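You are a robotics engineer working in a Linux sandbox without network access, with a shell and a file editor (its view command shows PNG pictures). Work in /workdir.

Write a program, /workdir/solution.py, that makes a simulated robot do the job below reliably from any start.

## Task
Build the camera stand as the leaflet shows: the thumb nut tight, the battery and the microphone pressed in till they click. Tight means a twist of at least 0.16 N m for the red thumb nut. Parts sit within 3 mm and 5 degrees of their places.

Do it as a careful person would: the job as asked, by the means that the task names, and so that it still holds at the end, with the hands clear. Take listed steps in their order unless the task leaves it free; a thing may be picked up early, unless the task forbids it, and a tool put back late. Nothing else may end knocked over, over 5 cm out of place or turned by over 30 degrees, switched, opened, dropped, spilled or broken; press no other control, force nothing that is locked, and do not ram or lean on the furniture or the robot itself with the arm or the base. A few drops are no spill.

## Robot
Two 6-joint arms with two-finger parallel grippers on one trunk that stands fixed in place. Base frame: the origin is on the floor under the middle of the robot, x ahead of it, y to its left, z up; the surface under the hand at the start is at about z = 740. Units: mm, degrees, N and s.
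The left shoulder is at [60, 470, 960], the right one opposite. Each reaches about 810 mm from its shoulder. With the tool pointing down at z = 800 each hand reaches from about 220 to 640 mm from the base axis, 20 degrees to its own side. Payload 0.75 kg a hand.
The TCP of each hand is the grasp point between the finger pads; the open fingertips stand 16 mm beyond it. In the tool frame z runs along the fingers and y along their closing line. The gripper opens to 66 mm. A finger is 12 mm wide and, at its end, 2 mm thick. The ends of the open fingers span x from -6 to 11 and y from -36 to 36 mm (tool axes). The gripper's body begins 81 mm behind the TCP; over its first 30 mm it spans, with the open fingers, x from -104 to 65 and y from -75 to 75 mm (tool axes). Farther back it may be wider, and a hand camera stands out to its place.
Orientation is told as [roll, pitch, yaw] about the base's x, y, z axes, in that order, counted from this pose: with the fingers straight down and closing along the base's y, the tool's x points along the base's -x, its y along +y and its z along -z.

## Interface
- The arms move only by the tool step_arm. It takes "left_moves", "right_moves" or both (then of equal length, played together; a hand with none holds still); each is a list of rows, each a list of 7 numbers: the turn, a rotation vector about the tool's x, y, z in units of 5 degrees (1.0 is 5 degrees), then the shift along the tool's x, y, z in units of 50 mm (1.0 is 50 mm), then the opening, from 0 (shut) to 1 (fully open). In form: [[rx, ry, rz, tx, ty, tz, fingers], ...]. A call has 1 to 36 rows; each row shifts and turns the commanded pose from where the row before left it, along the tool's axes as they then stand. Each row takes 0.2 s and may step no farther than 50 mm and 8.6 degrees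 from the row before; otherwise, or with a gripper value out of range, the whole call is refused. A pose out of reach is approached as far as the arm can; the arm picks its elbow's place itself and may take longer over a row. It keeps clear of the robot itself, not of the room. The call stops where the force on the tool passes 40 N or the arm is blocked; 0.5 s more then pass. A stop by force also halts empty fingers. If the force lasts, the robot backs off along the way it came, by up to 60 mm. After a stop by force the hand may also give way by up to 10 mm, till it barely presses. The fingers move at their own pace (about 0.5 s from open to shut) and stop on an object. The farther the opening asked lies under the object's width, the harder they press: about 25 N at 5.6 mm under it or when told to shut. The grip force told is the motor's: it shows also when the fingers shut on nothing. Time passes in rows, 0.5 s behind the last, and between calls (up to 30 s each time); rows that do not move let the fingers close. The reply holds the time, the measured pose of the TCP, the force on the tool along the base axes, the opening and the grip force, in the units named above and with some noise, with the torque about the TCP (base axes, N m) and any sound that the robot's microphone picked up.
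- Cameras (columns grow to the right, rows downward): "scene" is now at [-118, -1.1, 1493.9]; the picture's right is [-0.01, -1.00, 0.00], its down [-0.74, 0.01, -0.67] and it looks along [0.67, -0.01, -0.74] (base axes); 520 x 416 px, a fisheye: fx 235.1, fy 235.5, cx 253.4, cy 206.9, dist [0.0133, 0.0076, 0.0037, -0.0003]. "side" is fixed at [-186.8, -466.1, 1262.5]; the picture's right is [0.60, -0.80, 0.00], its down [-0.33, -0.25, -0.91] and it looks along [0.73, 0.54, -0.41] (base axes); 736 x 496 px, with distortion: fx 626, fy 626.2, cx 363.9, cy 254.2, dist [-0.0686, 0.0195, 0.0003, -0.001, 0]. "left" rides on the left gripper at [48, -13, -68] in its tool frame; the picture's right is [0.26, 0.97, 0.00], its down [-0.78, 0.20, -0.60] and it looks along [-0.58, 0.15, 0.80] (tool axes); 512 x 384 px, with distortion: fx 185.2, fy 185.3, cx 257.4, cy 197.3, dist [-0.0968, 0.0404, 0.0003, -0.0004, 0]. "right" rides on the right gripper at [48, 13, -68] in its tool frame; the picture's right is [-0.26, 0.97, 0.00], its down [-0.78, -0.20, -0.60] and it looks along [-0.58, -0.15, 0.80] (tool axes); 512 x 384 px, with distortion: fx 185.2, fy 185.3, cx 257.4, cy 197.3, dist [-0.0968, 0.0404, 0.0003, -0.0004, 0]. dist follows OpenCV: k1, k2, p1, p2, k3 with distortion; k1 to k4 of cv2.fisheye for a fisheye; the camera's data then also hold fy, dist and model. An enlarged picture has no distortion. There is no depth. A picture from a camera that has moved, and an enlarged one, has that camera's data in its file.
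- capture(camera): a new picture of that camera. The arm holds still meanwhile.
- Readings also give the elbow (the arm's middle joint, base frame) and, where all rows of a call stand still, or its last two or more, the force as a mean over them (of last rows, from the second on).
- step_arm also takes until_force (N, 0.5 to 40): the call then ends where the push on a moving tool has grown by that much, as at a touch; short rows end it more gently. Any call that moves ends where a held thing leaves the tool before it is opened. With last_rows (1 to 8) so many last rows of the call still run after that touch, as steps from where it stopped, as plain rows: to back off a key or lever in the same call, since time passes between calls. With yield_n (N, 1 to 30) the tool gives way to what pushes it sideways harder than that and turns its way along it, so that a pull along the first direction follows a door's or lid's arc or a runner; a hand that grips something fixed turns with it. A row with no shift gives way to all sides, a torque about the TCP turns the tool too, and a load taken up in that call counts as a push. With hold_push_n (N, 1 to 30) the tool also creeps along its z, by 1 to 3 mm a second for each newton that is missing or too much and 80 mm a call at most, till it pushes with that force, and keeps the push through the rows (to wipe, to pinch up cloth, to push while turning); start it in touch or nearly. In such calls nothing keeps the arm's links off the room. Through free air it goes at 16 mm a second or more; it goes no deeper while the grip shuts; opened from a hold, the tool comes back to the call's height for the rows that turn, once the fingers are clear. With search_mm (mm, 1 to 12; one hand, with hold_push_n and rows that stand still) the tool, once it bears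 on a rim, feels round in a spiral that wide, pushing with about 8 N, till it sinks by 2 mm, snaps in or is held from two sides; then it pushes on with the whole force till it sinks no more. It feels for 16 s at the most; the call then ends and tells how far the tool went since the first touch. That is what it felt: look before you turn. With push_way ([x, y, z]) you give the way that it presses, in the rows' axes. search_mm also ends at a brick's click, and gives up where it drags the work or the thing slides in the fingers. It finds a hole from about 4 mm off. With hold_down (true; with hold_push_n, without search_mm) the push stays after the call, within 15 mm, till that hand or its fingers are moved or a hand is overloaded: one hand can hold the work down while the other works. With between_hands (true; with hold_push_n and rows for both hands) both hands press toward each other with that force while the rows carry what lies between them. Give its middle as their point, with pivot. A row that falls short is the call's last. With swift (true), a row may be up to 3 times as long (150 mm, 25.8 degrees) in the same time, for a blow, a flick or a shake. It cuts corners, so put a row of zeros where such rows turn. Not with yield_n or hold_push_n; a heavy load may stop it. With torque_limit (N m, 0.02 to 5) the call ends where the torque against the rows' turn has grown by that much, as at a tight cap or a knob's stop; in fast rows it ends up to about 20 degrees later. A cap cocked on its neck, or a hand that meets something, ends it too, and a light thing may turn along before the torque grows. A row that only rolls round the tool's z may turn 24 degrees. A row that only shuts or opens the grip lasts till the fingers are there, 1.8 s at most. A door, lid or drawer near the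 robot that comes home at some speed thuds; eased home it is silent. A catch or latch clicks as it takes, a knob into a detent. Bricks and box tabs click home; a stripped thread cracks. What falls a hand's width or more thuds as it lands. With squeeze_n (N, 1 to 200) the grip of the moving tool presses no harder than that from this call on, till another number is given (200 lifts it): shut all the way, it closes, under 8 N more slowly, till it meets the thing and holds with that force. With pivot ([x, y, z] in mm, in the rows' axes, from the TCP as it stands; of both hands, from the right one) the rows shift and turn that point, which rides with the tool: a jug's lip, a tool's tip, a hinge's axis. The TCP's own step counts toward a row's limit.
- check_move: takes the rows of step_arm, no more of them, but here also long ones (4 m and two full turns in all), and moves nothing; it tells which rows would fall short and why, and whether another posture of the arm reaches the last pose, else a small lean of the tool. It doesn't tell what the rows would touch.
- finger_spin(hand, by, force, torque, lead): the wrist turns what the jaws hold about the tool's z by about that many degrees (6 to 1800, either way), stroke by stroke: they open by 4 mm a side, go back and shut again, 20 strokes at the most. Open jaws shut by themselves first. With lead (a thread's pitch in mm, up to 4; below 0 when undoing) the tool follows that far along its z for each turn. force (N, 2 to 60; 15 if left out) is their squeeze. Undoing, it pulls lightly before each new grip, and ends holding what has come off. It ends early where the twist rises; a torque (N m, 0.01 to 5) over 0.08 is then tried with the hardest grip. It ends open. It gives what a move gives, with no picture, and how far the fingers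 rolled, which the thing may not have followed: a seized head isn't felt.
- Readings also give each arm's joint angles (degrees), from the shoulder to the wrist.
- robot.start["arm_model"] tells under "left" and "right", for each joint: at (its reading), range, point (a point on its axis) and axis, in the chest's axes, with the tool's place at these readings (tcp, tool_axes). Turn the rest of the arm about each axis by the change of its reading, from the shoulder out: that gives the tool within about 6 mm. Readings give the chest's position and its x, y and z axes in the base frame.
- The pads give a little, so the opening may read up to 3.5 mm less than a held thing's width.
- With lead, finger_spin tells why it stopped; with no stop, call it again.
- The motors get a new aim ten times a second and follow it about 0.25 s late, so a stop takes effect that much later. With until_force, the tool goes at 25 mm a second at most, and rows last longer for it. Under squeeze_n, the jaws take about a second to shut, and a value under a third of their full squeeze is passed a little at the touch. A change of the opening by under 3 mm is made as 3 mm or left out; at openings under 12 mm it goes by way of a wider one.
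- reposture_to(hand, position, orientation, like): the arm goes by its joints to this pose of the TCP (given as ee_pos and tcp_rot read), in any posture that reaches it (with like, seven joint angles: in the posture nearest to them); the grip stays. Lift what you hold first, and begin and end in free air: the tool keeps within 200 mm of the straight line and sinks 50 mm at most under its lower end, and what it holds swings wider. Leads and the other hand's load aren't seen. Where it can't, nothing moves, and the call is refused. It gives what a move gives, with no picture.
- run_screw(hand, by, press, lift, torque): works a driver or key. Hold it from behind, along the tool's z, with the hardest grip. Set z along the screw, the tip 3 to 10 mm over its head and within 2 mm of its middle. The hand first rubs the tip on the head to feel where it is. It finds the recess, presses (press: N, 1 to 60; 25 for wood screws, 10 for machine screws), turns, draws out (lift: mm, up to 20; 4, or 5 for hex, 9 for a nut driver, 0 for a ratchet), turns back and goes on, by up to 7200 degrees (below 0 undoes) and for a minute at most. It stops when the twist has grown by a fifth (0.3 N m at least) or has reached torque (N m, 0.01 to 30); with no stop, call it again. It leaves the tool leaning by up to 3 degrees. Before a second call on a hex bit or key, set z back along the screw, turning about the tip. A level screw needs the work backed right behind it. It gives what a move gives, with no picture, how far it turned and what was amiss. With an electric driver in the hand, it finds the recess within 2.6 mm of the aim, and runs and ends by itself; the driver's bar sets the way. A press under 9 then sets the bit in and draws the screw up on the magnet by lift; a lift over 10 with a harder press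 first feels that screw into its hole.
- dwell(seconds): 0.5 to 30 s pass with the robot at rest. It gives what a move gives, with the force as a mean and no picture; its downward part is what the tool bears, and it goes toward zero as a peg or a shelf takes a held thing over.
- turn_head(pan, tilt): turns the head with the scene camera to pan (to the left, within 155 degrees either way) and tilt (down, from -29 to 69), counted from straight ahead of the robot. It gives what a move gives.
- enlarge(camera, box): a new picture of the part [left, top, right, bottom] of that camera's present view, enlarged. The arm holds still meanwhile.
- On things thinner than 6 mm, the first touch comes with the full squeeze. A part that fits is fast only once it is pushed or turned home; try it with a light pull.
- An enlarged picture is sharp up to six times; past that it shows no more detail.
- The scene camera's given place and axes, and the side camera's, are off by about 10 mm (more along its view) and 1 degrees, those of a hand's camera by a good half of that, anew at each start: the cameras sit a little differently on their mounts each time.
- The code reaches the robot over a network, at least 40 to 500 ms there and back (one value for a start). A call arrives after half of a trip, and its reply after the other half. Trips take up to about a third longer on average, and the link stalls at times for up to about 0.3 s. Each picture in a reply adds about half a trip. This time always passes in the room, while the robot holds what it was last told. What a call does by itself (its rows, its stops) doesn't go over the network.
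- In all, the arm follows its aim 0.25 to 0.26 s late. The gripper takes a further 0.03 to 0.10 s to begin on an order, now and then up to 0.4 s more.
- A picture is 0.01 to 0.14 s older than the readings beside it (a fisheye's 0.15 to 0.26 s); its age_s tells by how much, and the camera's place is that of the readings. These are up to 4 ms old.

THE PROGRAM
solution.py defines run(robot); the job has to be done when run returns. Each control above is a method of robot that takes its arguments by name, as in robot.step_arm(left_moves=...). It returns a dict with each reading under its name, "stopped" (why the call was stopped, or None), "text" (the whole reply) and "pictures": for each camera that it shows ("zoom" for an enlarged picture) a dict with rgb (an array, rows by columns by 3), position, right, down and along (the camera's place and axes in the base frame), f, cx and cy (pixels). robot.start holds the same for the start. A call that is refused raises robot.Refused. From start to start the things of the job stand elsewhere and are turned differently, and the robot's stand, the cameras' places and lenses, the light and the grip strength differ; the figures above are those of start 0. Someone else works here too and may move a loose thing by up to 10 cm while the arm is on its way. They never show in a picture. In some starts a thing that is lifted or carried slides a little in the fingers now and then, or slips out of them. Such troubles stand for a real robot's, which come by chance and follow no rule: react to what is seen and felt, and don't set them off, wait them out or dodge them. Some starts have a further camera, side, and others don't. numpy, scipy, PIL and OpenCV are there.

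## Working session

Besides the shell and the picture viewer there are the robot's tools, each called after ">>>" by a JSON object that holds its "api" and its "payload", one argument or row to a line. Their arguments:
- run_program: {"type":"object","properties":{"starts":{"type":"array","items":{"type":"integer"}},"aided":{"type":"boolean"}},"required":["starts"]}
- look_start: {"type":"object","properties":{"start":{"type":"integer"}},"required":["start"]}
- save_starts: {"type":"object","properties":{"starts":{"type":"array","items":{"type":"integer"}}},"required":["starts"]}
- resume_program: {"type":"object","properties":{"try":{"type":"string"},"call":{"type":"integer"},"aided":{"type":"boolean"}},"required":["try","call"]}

Start 0 reads:
time_s: 0.0
left_ee_pos: [272.8, 94.9, 1063.1]
left_tcp_rot: [0.7, 0.5, -0.1]
left_force: [0.9, 0.0, -0.6]
left_torque: [0.01, 0.01, 0.0]
left_width: 66.0
left_finger_force: 0.0
left_joint angles: [60.4, 15.1, 0.0, 69.3, 0.1, 96.4, 60.2]
left_elbow: [126.9, 352.0, 1233.9]
right_ee_pos: [307.1, -175.0, 1059.5]
right_tcp_rot: [-0.5, 0.5, 0.2]
right_force: [-0.1, 0.1, -0.3]
right_torque: [-0.02, 0.03, 0.03]
right_width: 66.0
right_finger_force: 0.1
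right_joint angles: [50.0, 5.4, 0.0, 83.4, 0.1, 91.9, 49.8]
right_elbow: [116.0, -402.9, 1253.0]
chest position: [0.1, -0.0, 960.0]
chest axes: [[1.0, 0.0004, 0.0], [-0.0004, 1.0, 0.0], [0.0, 0.0, 1.0]]
head pan, tilt: [-0.7, 47.8]
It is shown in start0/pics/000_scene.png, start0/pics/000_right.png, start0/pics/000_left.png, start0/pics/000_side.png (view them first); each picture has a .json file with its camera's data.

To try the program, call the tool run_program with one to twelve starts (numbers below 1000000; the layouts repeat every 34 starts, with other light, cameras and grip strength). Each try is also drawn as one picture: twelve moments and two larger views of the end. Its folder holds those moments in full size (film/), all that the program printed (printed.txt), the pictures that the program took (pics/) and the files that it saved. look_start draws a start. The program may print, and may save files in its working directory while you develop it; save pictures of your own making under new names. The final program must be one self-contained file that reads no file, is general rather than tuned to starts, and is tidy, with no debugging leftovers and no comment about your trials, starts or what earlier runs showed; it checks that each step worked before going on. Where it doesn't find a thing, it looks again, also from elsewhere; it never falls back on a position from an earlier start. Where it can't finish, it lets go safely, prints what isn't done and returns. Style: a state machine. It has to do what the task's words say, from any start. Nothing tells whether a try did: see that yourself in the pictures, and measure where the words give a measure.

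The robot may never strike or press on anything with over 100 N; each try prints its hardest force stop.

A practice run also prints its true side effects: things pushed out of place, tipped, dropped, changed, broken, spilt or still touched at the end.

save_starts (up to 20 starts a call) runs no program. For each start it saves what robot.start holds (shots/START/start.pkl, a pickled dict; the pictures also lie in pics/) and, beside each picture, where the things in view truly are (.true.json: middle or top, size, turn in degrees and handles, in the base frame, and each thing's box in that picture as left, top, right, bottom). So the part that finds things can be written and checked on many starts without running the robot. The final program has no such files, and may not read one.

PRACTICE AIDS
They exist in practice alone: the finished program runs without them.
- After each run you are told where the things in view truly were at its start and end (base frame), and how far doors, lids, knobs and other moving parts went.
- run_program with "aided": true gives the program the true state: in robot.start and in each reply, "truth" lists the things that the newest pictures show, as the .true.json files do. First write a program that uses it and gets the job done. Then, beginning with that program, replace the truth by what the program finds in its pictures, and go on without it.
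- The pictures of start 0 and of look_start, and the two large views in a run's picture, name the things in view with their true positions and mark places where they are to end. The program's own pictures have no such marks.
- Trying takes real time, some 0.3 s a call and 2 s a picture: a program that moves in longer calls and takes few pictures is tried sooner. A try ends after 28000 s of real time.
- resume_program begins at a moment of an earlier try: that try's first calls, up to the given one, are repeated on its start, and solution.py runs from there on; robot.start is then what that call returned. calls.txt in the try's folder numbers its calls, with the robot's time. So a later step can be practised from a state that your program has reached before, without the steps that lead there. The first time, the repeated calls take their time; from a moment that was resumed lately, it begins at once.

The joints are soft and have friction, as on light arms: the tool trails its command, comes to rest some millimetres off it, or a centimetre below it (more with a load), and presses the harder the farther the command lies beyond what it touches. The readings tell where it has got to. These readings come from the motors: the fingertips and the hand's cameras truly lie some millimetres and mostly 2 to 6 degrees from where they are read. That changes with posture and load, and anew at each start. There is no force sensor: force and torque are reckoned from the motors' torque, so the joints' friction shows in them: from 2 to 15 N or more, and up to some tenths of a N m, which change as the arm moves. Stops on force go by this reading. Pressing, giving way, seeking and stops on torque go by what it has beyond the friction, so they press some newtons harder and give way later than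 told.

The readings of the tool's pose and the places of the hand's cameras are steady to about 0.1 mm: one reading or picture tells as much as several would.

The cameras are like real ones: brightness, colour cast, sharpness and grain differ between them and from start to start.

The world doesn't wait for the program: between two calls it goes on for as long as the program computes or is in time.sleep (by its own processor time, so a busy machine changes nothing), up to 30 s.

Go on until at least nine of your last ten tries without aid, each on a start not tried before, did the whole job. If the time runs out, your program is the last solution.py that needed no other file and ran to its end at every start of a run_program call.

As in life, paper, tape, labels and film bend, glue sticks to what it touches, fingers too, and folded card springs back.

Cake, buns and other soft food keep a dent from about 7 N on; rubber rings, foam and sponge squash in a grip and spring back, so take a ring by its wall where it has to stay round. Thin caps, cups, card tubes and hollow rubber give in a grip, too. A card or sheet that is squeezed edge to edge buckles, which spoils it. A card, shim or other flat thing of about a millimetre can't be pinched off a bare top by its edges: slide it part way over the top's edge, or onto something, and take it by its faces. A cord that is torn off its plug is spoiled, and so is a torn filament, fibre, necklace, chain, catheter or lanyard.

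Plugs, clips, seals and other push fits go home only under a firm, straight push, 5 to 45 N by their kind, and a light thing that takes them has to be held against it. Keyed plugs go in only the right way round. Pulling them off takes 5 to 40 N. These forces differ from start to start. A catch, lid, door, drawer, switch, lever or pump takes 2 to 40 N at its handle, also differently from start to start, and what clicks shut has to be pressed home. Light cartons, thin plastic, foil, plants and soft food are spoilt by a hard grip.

```bash
cd /workdir; ls -laR . | head -50; cat start0/pics/*.json
```

```text
.:
total 16
drwxr-xr-x  4 agent agent 4096 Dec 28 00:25 .
drwxr-xr-x 22 root  root  4096 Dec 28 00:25 ..
drwxr-xr-x  2 agent agent 4096 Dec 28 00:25 pics
drwxr-xr-x  3 agent agent 4096 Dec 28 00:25 start0

./pics:
total 8
drwxr-xr-x 2 agent agent 4096 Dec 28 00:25 .
drwxr-xr-x 4 agent agent 4096 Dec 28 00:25 ..

./start0:
total 12
drwxr-xr-x 3 agent agent 4096 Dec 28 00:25 .
drwxr-xr-x 4 agent agent 4096 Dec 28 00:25 ..
drwxr-xr-x 2 agent agent 4096 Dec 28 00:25 pics

./start0/pics:
total 1324
drwxr-xr-x 2 agent agent   4096 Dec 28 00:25 .
drwxr-xr-x 3 agent agent   4096 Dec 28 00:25 ..
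-rw-r--r-- 1 agent agent    273 Jan  1  1970 000_left.json
-rw-r--r-- 1 agent agent 234523 Jan  1  1970 000_left.png
-rw-r--r-- 1 agent agent    277 Jan  1  1970 000_right.json
-rw-r--r-- 1 agent agent 290019 Jan  1  1970 000_right.png
-rw-r--r-- 1 agent agent    272 Jan  1  1970 000_scene.json
-rw-r--r-- 1 agent agent 343309 Jan  1  1970 000_scene.png
-rw-r--r-- 1 agent agent    276 Jan  1  1970 000_side.json
-rw-r--r-- 1 agent agent 454660 Jan  1  1970 000_side.png
{"position": [226.3, 81.6, 1131.7], "right": [-0.2541, 0.9671, 0.0136], "down": [0.7802, 0.1966, 0.594], "along": [0.5717, 0.1615, -0.8044], "f": 185.2, "cx": 257.4, "cy": 197.3, "fy": 185.3, "dist": [-0.0968, 0.0404, 0.0003, -0.0004, 0], "model": "radial", "age_s": 0.019}{"position": [259.5, -161.1, 1127.3], "right": [0.251, 0.9679, -0.0108], "down": [0.7806, -0.1957, 0.5936], "along": [0.5725, -0.1573, -0.8047], "f": 185.2, "cx": 257.4, "cy": 197.3, "fy": 185.3, "dist": [-0.0968, 0.0404, 0.0003, -0.0004, 0], "model": "radial", "age_s": 0.017}{"position": [-118.0, -1.1, 1493.9], "right": [-0.0113, -0.9999, 0.0], "down": [-0.7413, 0.0084, -0.6711], "along": [0.6711, -0.0076, -0.7413], "f": 235.1, "cx": 253.4, "cy": 206.9, "fy": 235.5, "dist": [0.0133, 0.0076, 0.0037, -0.0003], "model": "fisheye", "age_s": 0.18}{"position": [-186.8, -466.1, 1262.5], "right": [0.5972, -0.8021, 0.0], "down": [-0.3306, -0.2462, -0.9111], "along": [0.7308, 0.5441, -0.4122], "f": 626.0, "cx": 363.9, "cy": 254.2, "fy": 626.2, "dist": [-0.0686, 0.0195, 0.0003, -0.001, 0], "model": "radial", "age_s": 0.084}
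```

View /workdir/start0/pics/000_scene.png

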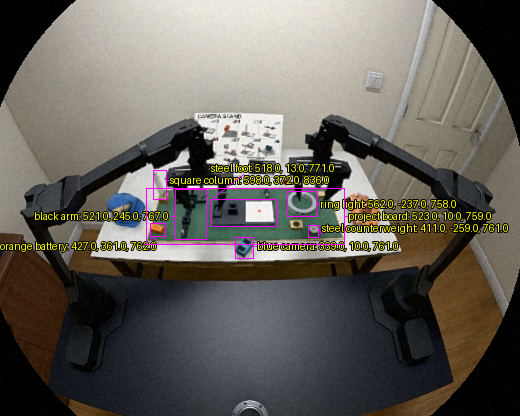

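View /workdir/start0/pics/000_right.png

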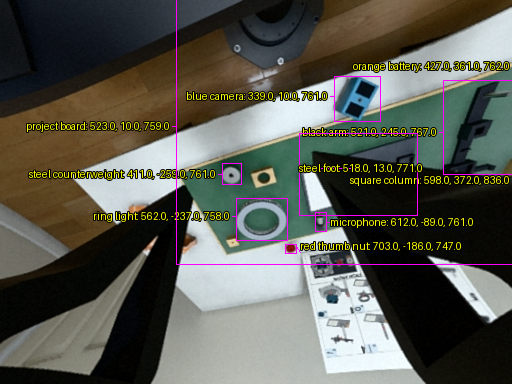

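View /workdir/start0/pics/000_left.png

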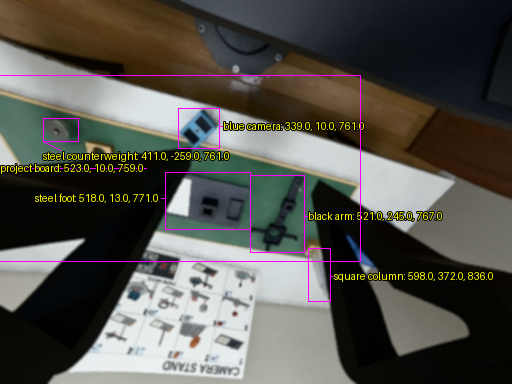

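View /workdir/start0/pics/000_side.png

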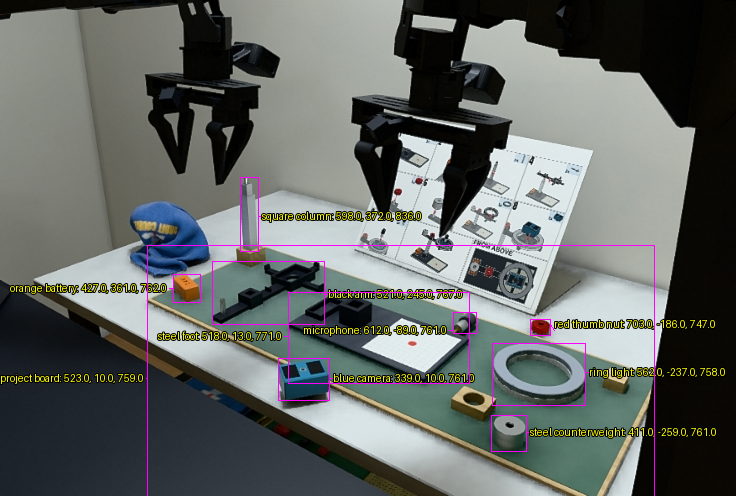

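>>> {"api": "save_starts", "payload": {
  "starts": [0,1,2,3,4,5,6,7,8,9,10,11,12,13,14,15,16,17,18,19]
}}

```text
shots/0: start.pkl, pics/000_scene.true.json, pics/000_right.true.json, pics/000_left.true.json, pics/000_side.true.json
shots/1: start.pkl, pics/000_scene.true.json, pics/000_right.true.json, pics/000_left.true.json, pics/000_side.true.json
shots/2: start.pkl, pics/000_scene.true.json, pics/000_right.true.json, pics/000_left.true.json, pics/000_side.true.json
shots/3: start.pkl, pics/000_scene.true.json, pics/000_right.true.json, pics/000_left.true.json, pics/000_side.true.json
shots/4: start.pkl, pics/000_scene.true.json, pics/000_right.true.json, pics/000_left.true.json, pics/000_side.true.json
shots/5: start.pkl, pics/000_scene.true.json, pics/000_right.true.json, pics/000_left.true.json, pics/000_side.true.json
shots/6: start.pkl, pics/000_scene.true.json, pics/000_right.true.json, pics/000_left.true.json, pics/000_side.true.json
shots/7: start.pkl, pics/000_scene.true.json, pics/000_right.true.json, pics/000_left.true.json, pics/000_side.true.json
shots/8: start.pkl, pics/000_scene.true.json, pics/000_right.true.json, pics/000_left.true.json, pics/000_side.true.json
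shots/9: start.pkl, pics/000_scene.true.json, pics/000_right.true.json, pics/000_left.true.json, pics/000_side.true.json
shots/10: start.pkl, pics/000_scene.true.json, pics/000_right.true.json, pics/000_left.true.json, pics/000_side.true.json
shots/11: start.pkl, pics/000_scene.true.json, pics/000_right.true.json, pics/000_left.true.json, pics/000_side.true.json
shots/12: start.pkl, pics/000_scene.true.json, pics/000_right.true.json, pics/000_left.true.json, pics/000_side.true.json
shots/13: start.pkl, pics/000_scene.true.json, pics/000_right.true.json, pics/000_left.true.json, pics/000_side.true.json
shots/14: start.pkl, pics/000_scene.true.json, pics/000_right.true.json, pics/000_left.true.json, pics/000_side.true.json
shots/15: start.pkl, pics/000_scene.true.json, pics/000_right.true.json, pics/000_left.true.json, pics/000_side.true.json
shots/16: start.pkl, pics/000_scene.true.json, pics/000_right.true.json, pics/000_left.true.json, pics/000_side.true.json
shots/17: start.pkl, pics/000_scene.true.json, pics/000_right.true.json, pics/000_left.true.json, pics/000_side.true.json
shots/18: start.pkl, pics/000_scene.true.json, pics/000_right.true.json, pics/000_left.true.json, pics/000_side.true.json
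shots/19: start.pkl, pics/000_scene.true.json, pics/000_right.true.json, pics/000_left.true.json, pics/000_side.true.json
```

```bash
cd /workdir; nproc; free -g; python3 -c "import cv2, scipy, numpy, sys; print(cv2.__version__, scipy.__version__, numpy.__version__, sys.version)"; pip list 2>/dev/null
```

```text
2
               total        used        free      shared  buff/cache   available
Mem:               3           0           3           0           0           3
Swap:              0           0           0
4.12.0 1.16.1 2.3.5 3.13.15 (main, Aug  5 2026, 12:25:43) [GCC 15.3.0]
```

```bash
cd /workdir; ls shots/0 shots/0/pics; cat shots/0/pics/000_right.true.json; echo; cat shots/0/pics/000_side.true.json; python3 -c "
import pickle
d=pickle.load(open('shots/0/start.pkl','rb'))
for k,v in d.items():
    if k=='pictures':
        for c,p in v.items():
            print(c,{a:(b if a!='rgb' else b.shape) for a,b in p.items()})
    else: print(k,repr(v))
"
```

```text
shots/0:
pics
start.pkl

shots/0/pics:
000_left.json
000_left.png
000_left.true.json
000_right.json
000_right.png
000_right.true.json
000_scene.json
000_scene.png
000_scene.true.json
000_side.json
000_side.png
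000_side.true.json
{"time_s": 0.0, "things": [{"name": "square column", "centre": [598.0, 372.0, 836.0], "size": [20.0, 20.0, 174.0], "yaw": -90.0, "tilt": 0, "foot_top_z": [749.0, 923.0], "box": [531, 161, 577, 174]}, {"name": "black arm", "centre": [521.0, 245.0, 767.0], "size": [257.0, 138.0, 37.0], "yaw": 0.0, "tilt": 0, "foot_top_z": [749.0, 786.0], "box": [443, 80, 513, 174]}, {"name": "steel counterweight", "centre": [411.0, -259.0, 761.0], "size": [38.0, 38.0, 24.0], "yaw": -30.0, "tilt": 0, "foot_top_z": [749.0, 773.0], "box": [222, 163, 241, 184]}, {"name": "ring light", "centre": [562.0, -237.0, 758.0], "size": [128.0, 128.0, 18.0], "yaw": -85.0, "tilt": 0, "foot_top_z": [749.0, 767.0], "box": [236, 198, 287, 240]}, {"name": "blue camera", "centre": [339.0, 10.0, 761.0], "size": [60.0, 42.0, 43.0], "yaw": 144.0, "tilt": 0, "foot_top_z": [740.0, 783.0], "box": [334, 76, 380, 121]}, {"name": "orange battery", "centre": [427.0, 361.0, 762.0], "size": [26.0, 56.0, 26.0], "yaw": -17.0, "tilt": 0, "foot_top_z": [749.0, 775.0], "box": [548, 43, 661, 85]}, {"name": "red thumb nut", "centre": [703.0, -186.0, 747.0], "size": [30.0, 30.0, 15.0], "yaw": 23.0, "tilt": 0, "foot_top_z": [740.0, 755.0], "box": [285, 244, 296, 253]}, {"name": "microphone", "centre": [612.0, -89.0, 761.0], "size": [24.0, 24.0, 60.0], "yaw": 179.0, "tilt": 90, "foot_top_z": [749.0, 773.0], "box": [315, 212, 326, 231]}, {"name": "steel foot", "centre": [518.0, 13.0, 771.0], "size": [255.0, 136.0, 44.0], "yaw": -90.0, "tilt": 0, "foot_top_z": [749.0, 793.0], "box": [299, 133, 417, 215]}, {"name": "project board", "centre": [523.0, 10.0, 759.0], "size": [790.0, 300.0, 39.0], "yaw": -90.0, "tilt": 0, "foot_top_z": [740.0, 779.0], "box": [176, -7, 682, 264]}]}
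{"time_s": 0.0, "things": [{"name": "square column", "centre": [598.0, 372.0, 836.0], "size": [20.0, 20.0, 174.0], "yaw": -90.0, "tilt": 0, "foot_top_z": [749.0, 923.0], "box": [240, 177, 258, 251]}, {"name": "black arm", "centre": [521.0, 245.0, 767.0], "size": [257.0, 138.0, 37.0], "yaw": 0.0, "tilt": 0, "foot_top_z": [749.0, 786.0], "box": [212, 261, 324, 324]}, {"name": "steel counterweight", "centre": [411.0, -259.0, 761.0], "size": [38.0, 38.0, 24.0], "yaw": -30.0, "tilt": 0, "foot_top_z": [749.0, 773.0], "box": [491, 415, 526, 451]}, {"name": "ring light", "centre": [562.0, -237.0, 758.0], "size": [128.0, 128.0, 18.0], "yaw": -85.0, "tilt": 0, "foot_top_z": [749.0, 767.0], "box": [492, 343, 585, 405]}, {"name": "blue camera", "centre": [339.0, 10.0, 761.0], "size": [60.0, 42.0, 43.0], "yaw": 144.0, "tilt": 0, "foot_top_z": [740.0, 783.0], "box": [278, 358, 329, 400]}, {"name": "orange battery", "centre": [427.0, 361.0, 762.0], "size": [26.0, 56.0, 26.0], "yaw": -17.0, "tilt": 0, "foot_top_z": [749.0, 775.0], "box": [173, 274, 200, 302]}, {"name": "red thumb nut", "centre": [703.0, -186.0, 747.0], "size": [30.0, 30.0, 15.0], "yaw": 23.0, "tilt": 0, "foot_top_z": [740.0, 755.0], "box": [530, 319, 550, 335]}, {"name": "microphone", "centre": [612.0, -89.0, 761.0], "size": [24.0, 24.0, 60.0], "yaw": 179.0, "tilt": 90, "foot_top_z": [749.0, 773.0], "box": [453, 312, 476, 333]}, {"name": "steel foot", "centre": [518.0, 13.0, 771.0], "size": [255.0, 136.0, 44.0], "yaw": -90.0, "tilt": 0, "foot_top_z": [749.0, 793.0], "box": [288, 292, 469, 383]}, {"name": "project board", "centre": [523.0, 10.0, 759.0], "size": [790.0, 300.0, 39.0], "yaw": -90.0, "tilt": 0, "foot_top_z": [740.0, 779.0], "box": [147, 245, 654, 509]}]}stopped None
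text 'time_s: 0.0\nleft_ee_pos: [272.8, 94.9, 1063.1]\nleft_tcp_rot: [0.7, 0.5, -0.1]\nleft_force: [0.9, 0.0, -0.6]\nleft_torque: [0.01, 0.01, 0.0]\nleft_width: 66.0\nleft_finger_force: 0.0\nleft_joint angles: [60.4, 15.1, 0.0, 69.3, 0.1, 96.4, 60.2]\nleft_elbow: [126.9, 352.0, 1233.9]\nright_ee_pos: [307.1, -175.0, 1059.5]\nright_tcp_rot: [-0.5, 0.5, 0.2]\nright_force: [-0.1, 0.1, -0.3]\nright_torque: [-0.02, 0.03, 0.03]\nright_width: 66.0\nright_finger_force: 0.1\nright_joint angles: [50.0, 5.4, 0.0, 83.4, 0.1, 91.9, 49.8]\nright_elbow: [116.0, -402.9, 1253.0]\nchest position: [0.1, -0.0, 960.0]\nchest axes: [[1.0, 0.0004, 0.0], [-0.0004, 1.0, 0.0], [0.0, 0.0, 1.0]]\nhead pan, tilt: [-0.7, 47.8]'
time_s 0.0
left_ee_pos [272.8, 94.9, 1063.1]
left_tcp_rot [0.7, 0.5, -0.1]
left_force [0.9, 0.0, -0.6]
left_torque [0.01, 0.01, 0.0]
left_width 66.0
left_finger_force 0.0
left_joint angles [60.4, 15.1, 0.0, 69.3, 0.1, 96.4, 60.2]
left_elbow [126.9, 352.0, 1233.9]
right_ee_pos [307.1, -175.0, 1059.5]
right_tcp_rot [-0.5, 0.5, 0.2]
right_force [-0.1, 0.1, -0.3]
right_torque [-0.02, 0.03, 0.03]
right_width 66.0
right_finger_force 0.1
right_joint angles [50.0, 5.4, 0.0, 83.4, 0.1, 91.9, 49.8]
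right_elbow [116.0, -402.9, 1253.0]
chest position [0.1, -0.0, 960.0]
chest axes [[1.0, 0.0004, 0.0], [-0.0004, 1.0, 0.0], [0.0, 0.0, 1.0]]
head pan, tilt [-0.7, 47.8]
scene {'position': array([-1.1800e+02, -1.1000e+00,  1.4939e+03]), 'right': array([-0.0113, -0.9999,  0.    ]), 'down': array([-0.7413,  0.0084, -0.6711]), 'along': array([ 0.6711, -0.0076, -0.7413]), 'f': 235.1, 'cx': 253.4, 'cy': 206.9, 'fy': 235.5, 'dist': array([ 0.0133,  0.0076,  0.0037, -0.0003]), 'model': 'fisheye', 'age_s': 0.18, 'rgb': (416, 520, 3)}
right {'position': array([ 259.5, -161.1, 1127.3]), 'right': array([ 0.251 ,  0.9679, -0.0108]), 'down': array([ 0.7806, -0.1957,  0.5936]), 'along': array([ 0.5725, -0.1573, -0.8047]), 'f': 185.2, 'cx': 257.4, 'cy': 197.3, 'fy': 185.3, 'dist': array([-0.0968,  0.0404,  0.0003, -0.0004,  0.    ]), 'model': 'radial', 'age_s': 0.017, 'rgb': (384, 512, 3)}
left {'position': array([ 226.3,   81.6, 1131.7]), 'right': array([-0.2541,  0.9671,  0.0136]), 'down': array([0.7802, 0.1966, 0.594 ]), 'along': array([ 0.5717,  0.1615, -0.8044]), 'f': 185.2, 'cx': 257.4, 'cy': 197.3, 'fy': 185.3, 'dist': array([-0.0968,  0.0404,  0.0003, -0.0004,  0.    ]), 'model': 'radial', 'age_s': 0.019, 'rgb': (384, 512, 3)}
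side {'position': array([-186.8, -466.1, 1262.5]), 'right': array([ 0.5972, -0.8021,  0.    ]), 'down': array([-0.3306, -0.2462, -0.9111]), 'along': array([ 0.7308,  0.5441, -0.4122]), 'f': 626.0, 'cx': 363.9, 'cy': 254.2, 'fy': 626.2, 'dist': array([-0.0686,  0.0195,  0.0003, -0.001 ,  0.    ]), 'model': 'radial', 'age_s': 0.084, 'rgb': (496, 736, 3)}
arm_model {'left': {'at': [60.4, 15.12, 0.0, 69.32, 0.12, 96.45, 60.2], 'range': [[-175.0, 175.0], [-104.0, 70.0], [0.0, 0.0], [2.0, 178.0], [-175.0, 175.0], [-105.0, 126.0], [-175.0, 175.0]], 'point': [[60.0, 470.0, -48.1], [60.0, 470.0, 0.0], [60.0, 470.0, 0.0], [127.0, 352.0, 274.1], [225.4, 178.9, 293.5], [274.5, 92.3, 303.1], [273.5, 93.6, 198.4]], 'axis': [[0.0, 0.0, -1.0], [0.8695, 0.4939, 0.0], [0.0, 0.0, 0.0], [0.8695, 0.4939, 0.0], [-0.4916, 0.8654, -0.0969], [0.8696, 0.4937, -0.0021], [0.0094, -0.0124, 0.9999]], 'slides': [False, False, False, False, False, False, False], 'tcp': [272.7, 94.8, 103.4], 'tool_axes': [[-1.0, 0.0029, 0.0087], [0.003, 0.9999, 0.0124], [-0.0086, 0.0124, -0.9999]]}, 'right': {'at': [50.02, 5.38, 0.0, 83.45, 0.06, 91.92, 49.75], 'range': [[-175.0, 175.0], [-104.0, 70.0], [0.0, 0.0], [2.0, 178.0], [-175.0, 175.0], [-105.0, 126.0], [-175.0, 175.0]], 'point': [[60.0, -470.0, -48.0], [60.0, -470.0, 0.0], [60.0, -470.0, 0.0], [116.2, -403.0, 293.1], [244.6, -249.8, 297.2], [308.9, -173.2, 299.2], [307.9, -174.2, 194.5]], 'axis': [[0.0, 0.0, 1.0], [-0.7663, 0.6425, 0.0], [0.0, 0.0, 0.0], [-0.7663, 0.6425, 0.0], [0.6424, 0.7661, 0.0205], [-0.7663, 0.6425, 0.001], [-0.0091, -0.0093, -0.9999]], 'slides': [False, False, False, False, False, False, False], 'tcp': [307.1, -175.0, 99.5], 'tool_axes': [[-1.0, -0.0039, 0.0084], [-0.004, 1.0, -0.0092], [-0.0083, -0.0093, -0.9999]]}}
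```

>>> {"api": "save_starts", "payload": {
  "starts": [20,21,22,23,24,25,26,27,28,29,30,31,32,33]
}}

```text
shots/20: start.pkl, pics/000_scene.true.json, pics/000_right.true.json, pics/000_left.true.json, pics/000_side.true.json
shots/21: start.pkl, pics/000_scene.true.json, pics/000_right.true.json, pics/000_left.true.json, pics/000_side.true.json
shots/22: start.pkl, pics/000_scene.true.json, pics/000_right.true.json, pics/000_left.true.json, pics/000_side.true.json
shots/23: start.pkl, pics/000_scene.true.json, pics/000_right.true.json, pics/000_left.true.json, pics/000_side.true.json
shots/24: start.pkl, pics/000_scene.true.json, pics/000_right.true.json, pics/000_left.true.json, pics/000_side.true.json
shots/25: start.pkl, pics/000_scene.true.json, pics/000_right.true.json, pics/000_left.true.json, pics/000_side.true.json
shots/26: start.pkl, pics/000_scene.true.json, pics/000_right.true.json, pics/000_left.true.json, pics/000_side.true.json
shots/27: start.pkl, pics/000_scene.true.json, pics/000_right.true.json, pics/000_left.true.json, pics/000_side.true.json
shots/28: start.pkl, pics/000_scene.true.json, pics/000_right.true.json, pics/000_left.true.json, pics/000_side.true.json
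shots/29: start.pkl, pics/000_scene.true.json, pics/000_right.true.json, pics/000_left.true.json, pics/000_side.true.json
shots/30: start.pkl, pics/000_scene.true.json, pics/000_right.true.json, pics/000_left.true.json, pics/000_side.true.json
shots/31: start.pkl, pics/000_scene.true.json, pics/000_right.true.json, pics/000_left.true.json, pics/000_side.true.json
shots/32: start.pkl, pics/000_scene.true.json, pics/000_right.true.json, pics/000_left.true.json, pics/000_side.true.json
shots/33: start.pkl, pics/000_scene.true.json, pics/000_right.true.json, pics/000_left.true.json, pics/000_side.true.json
```

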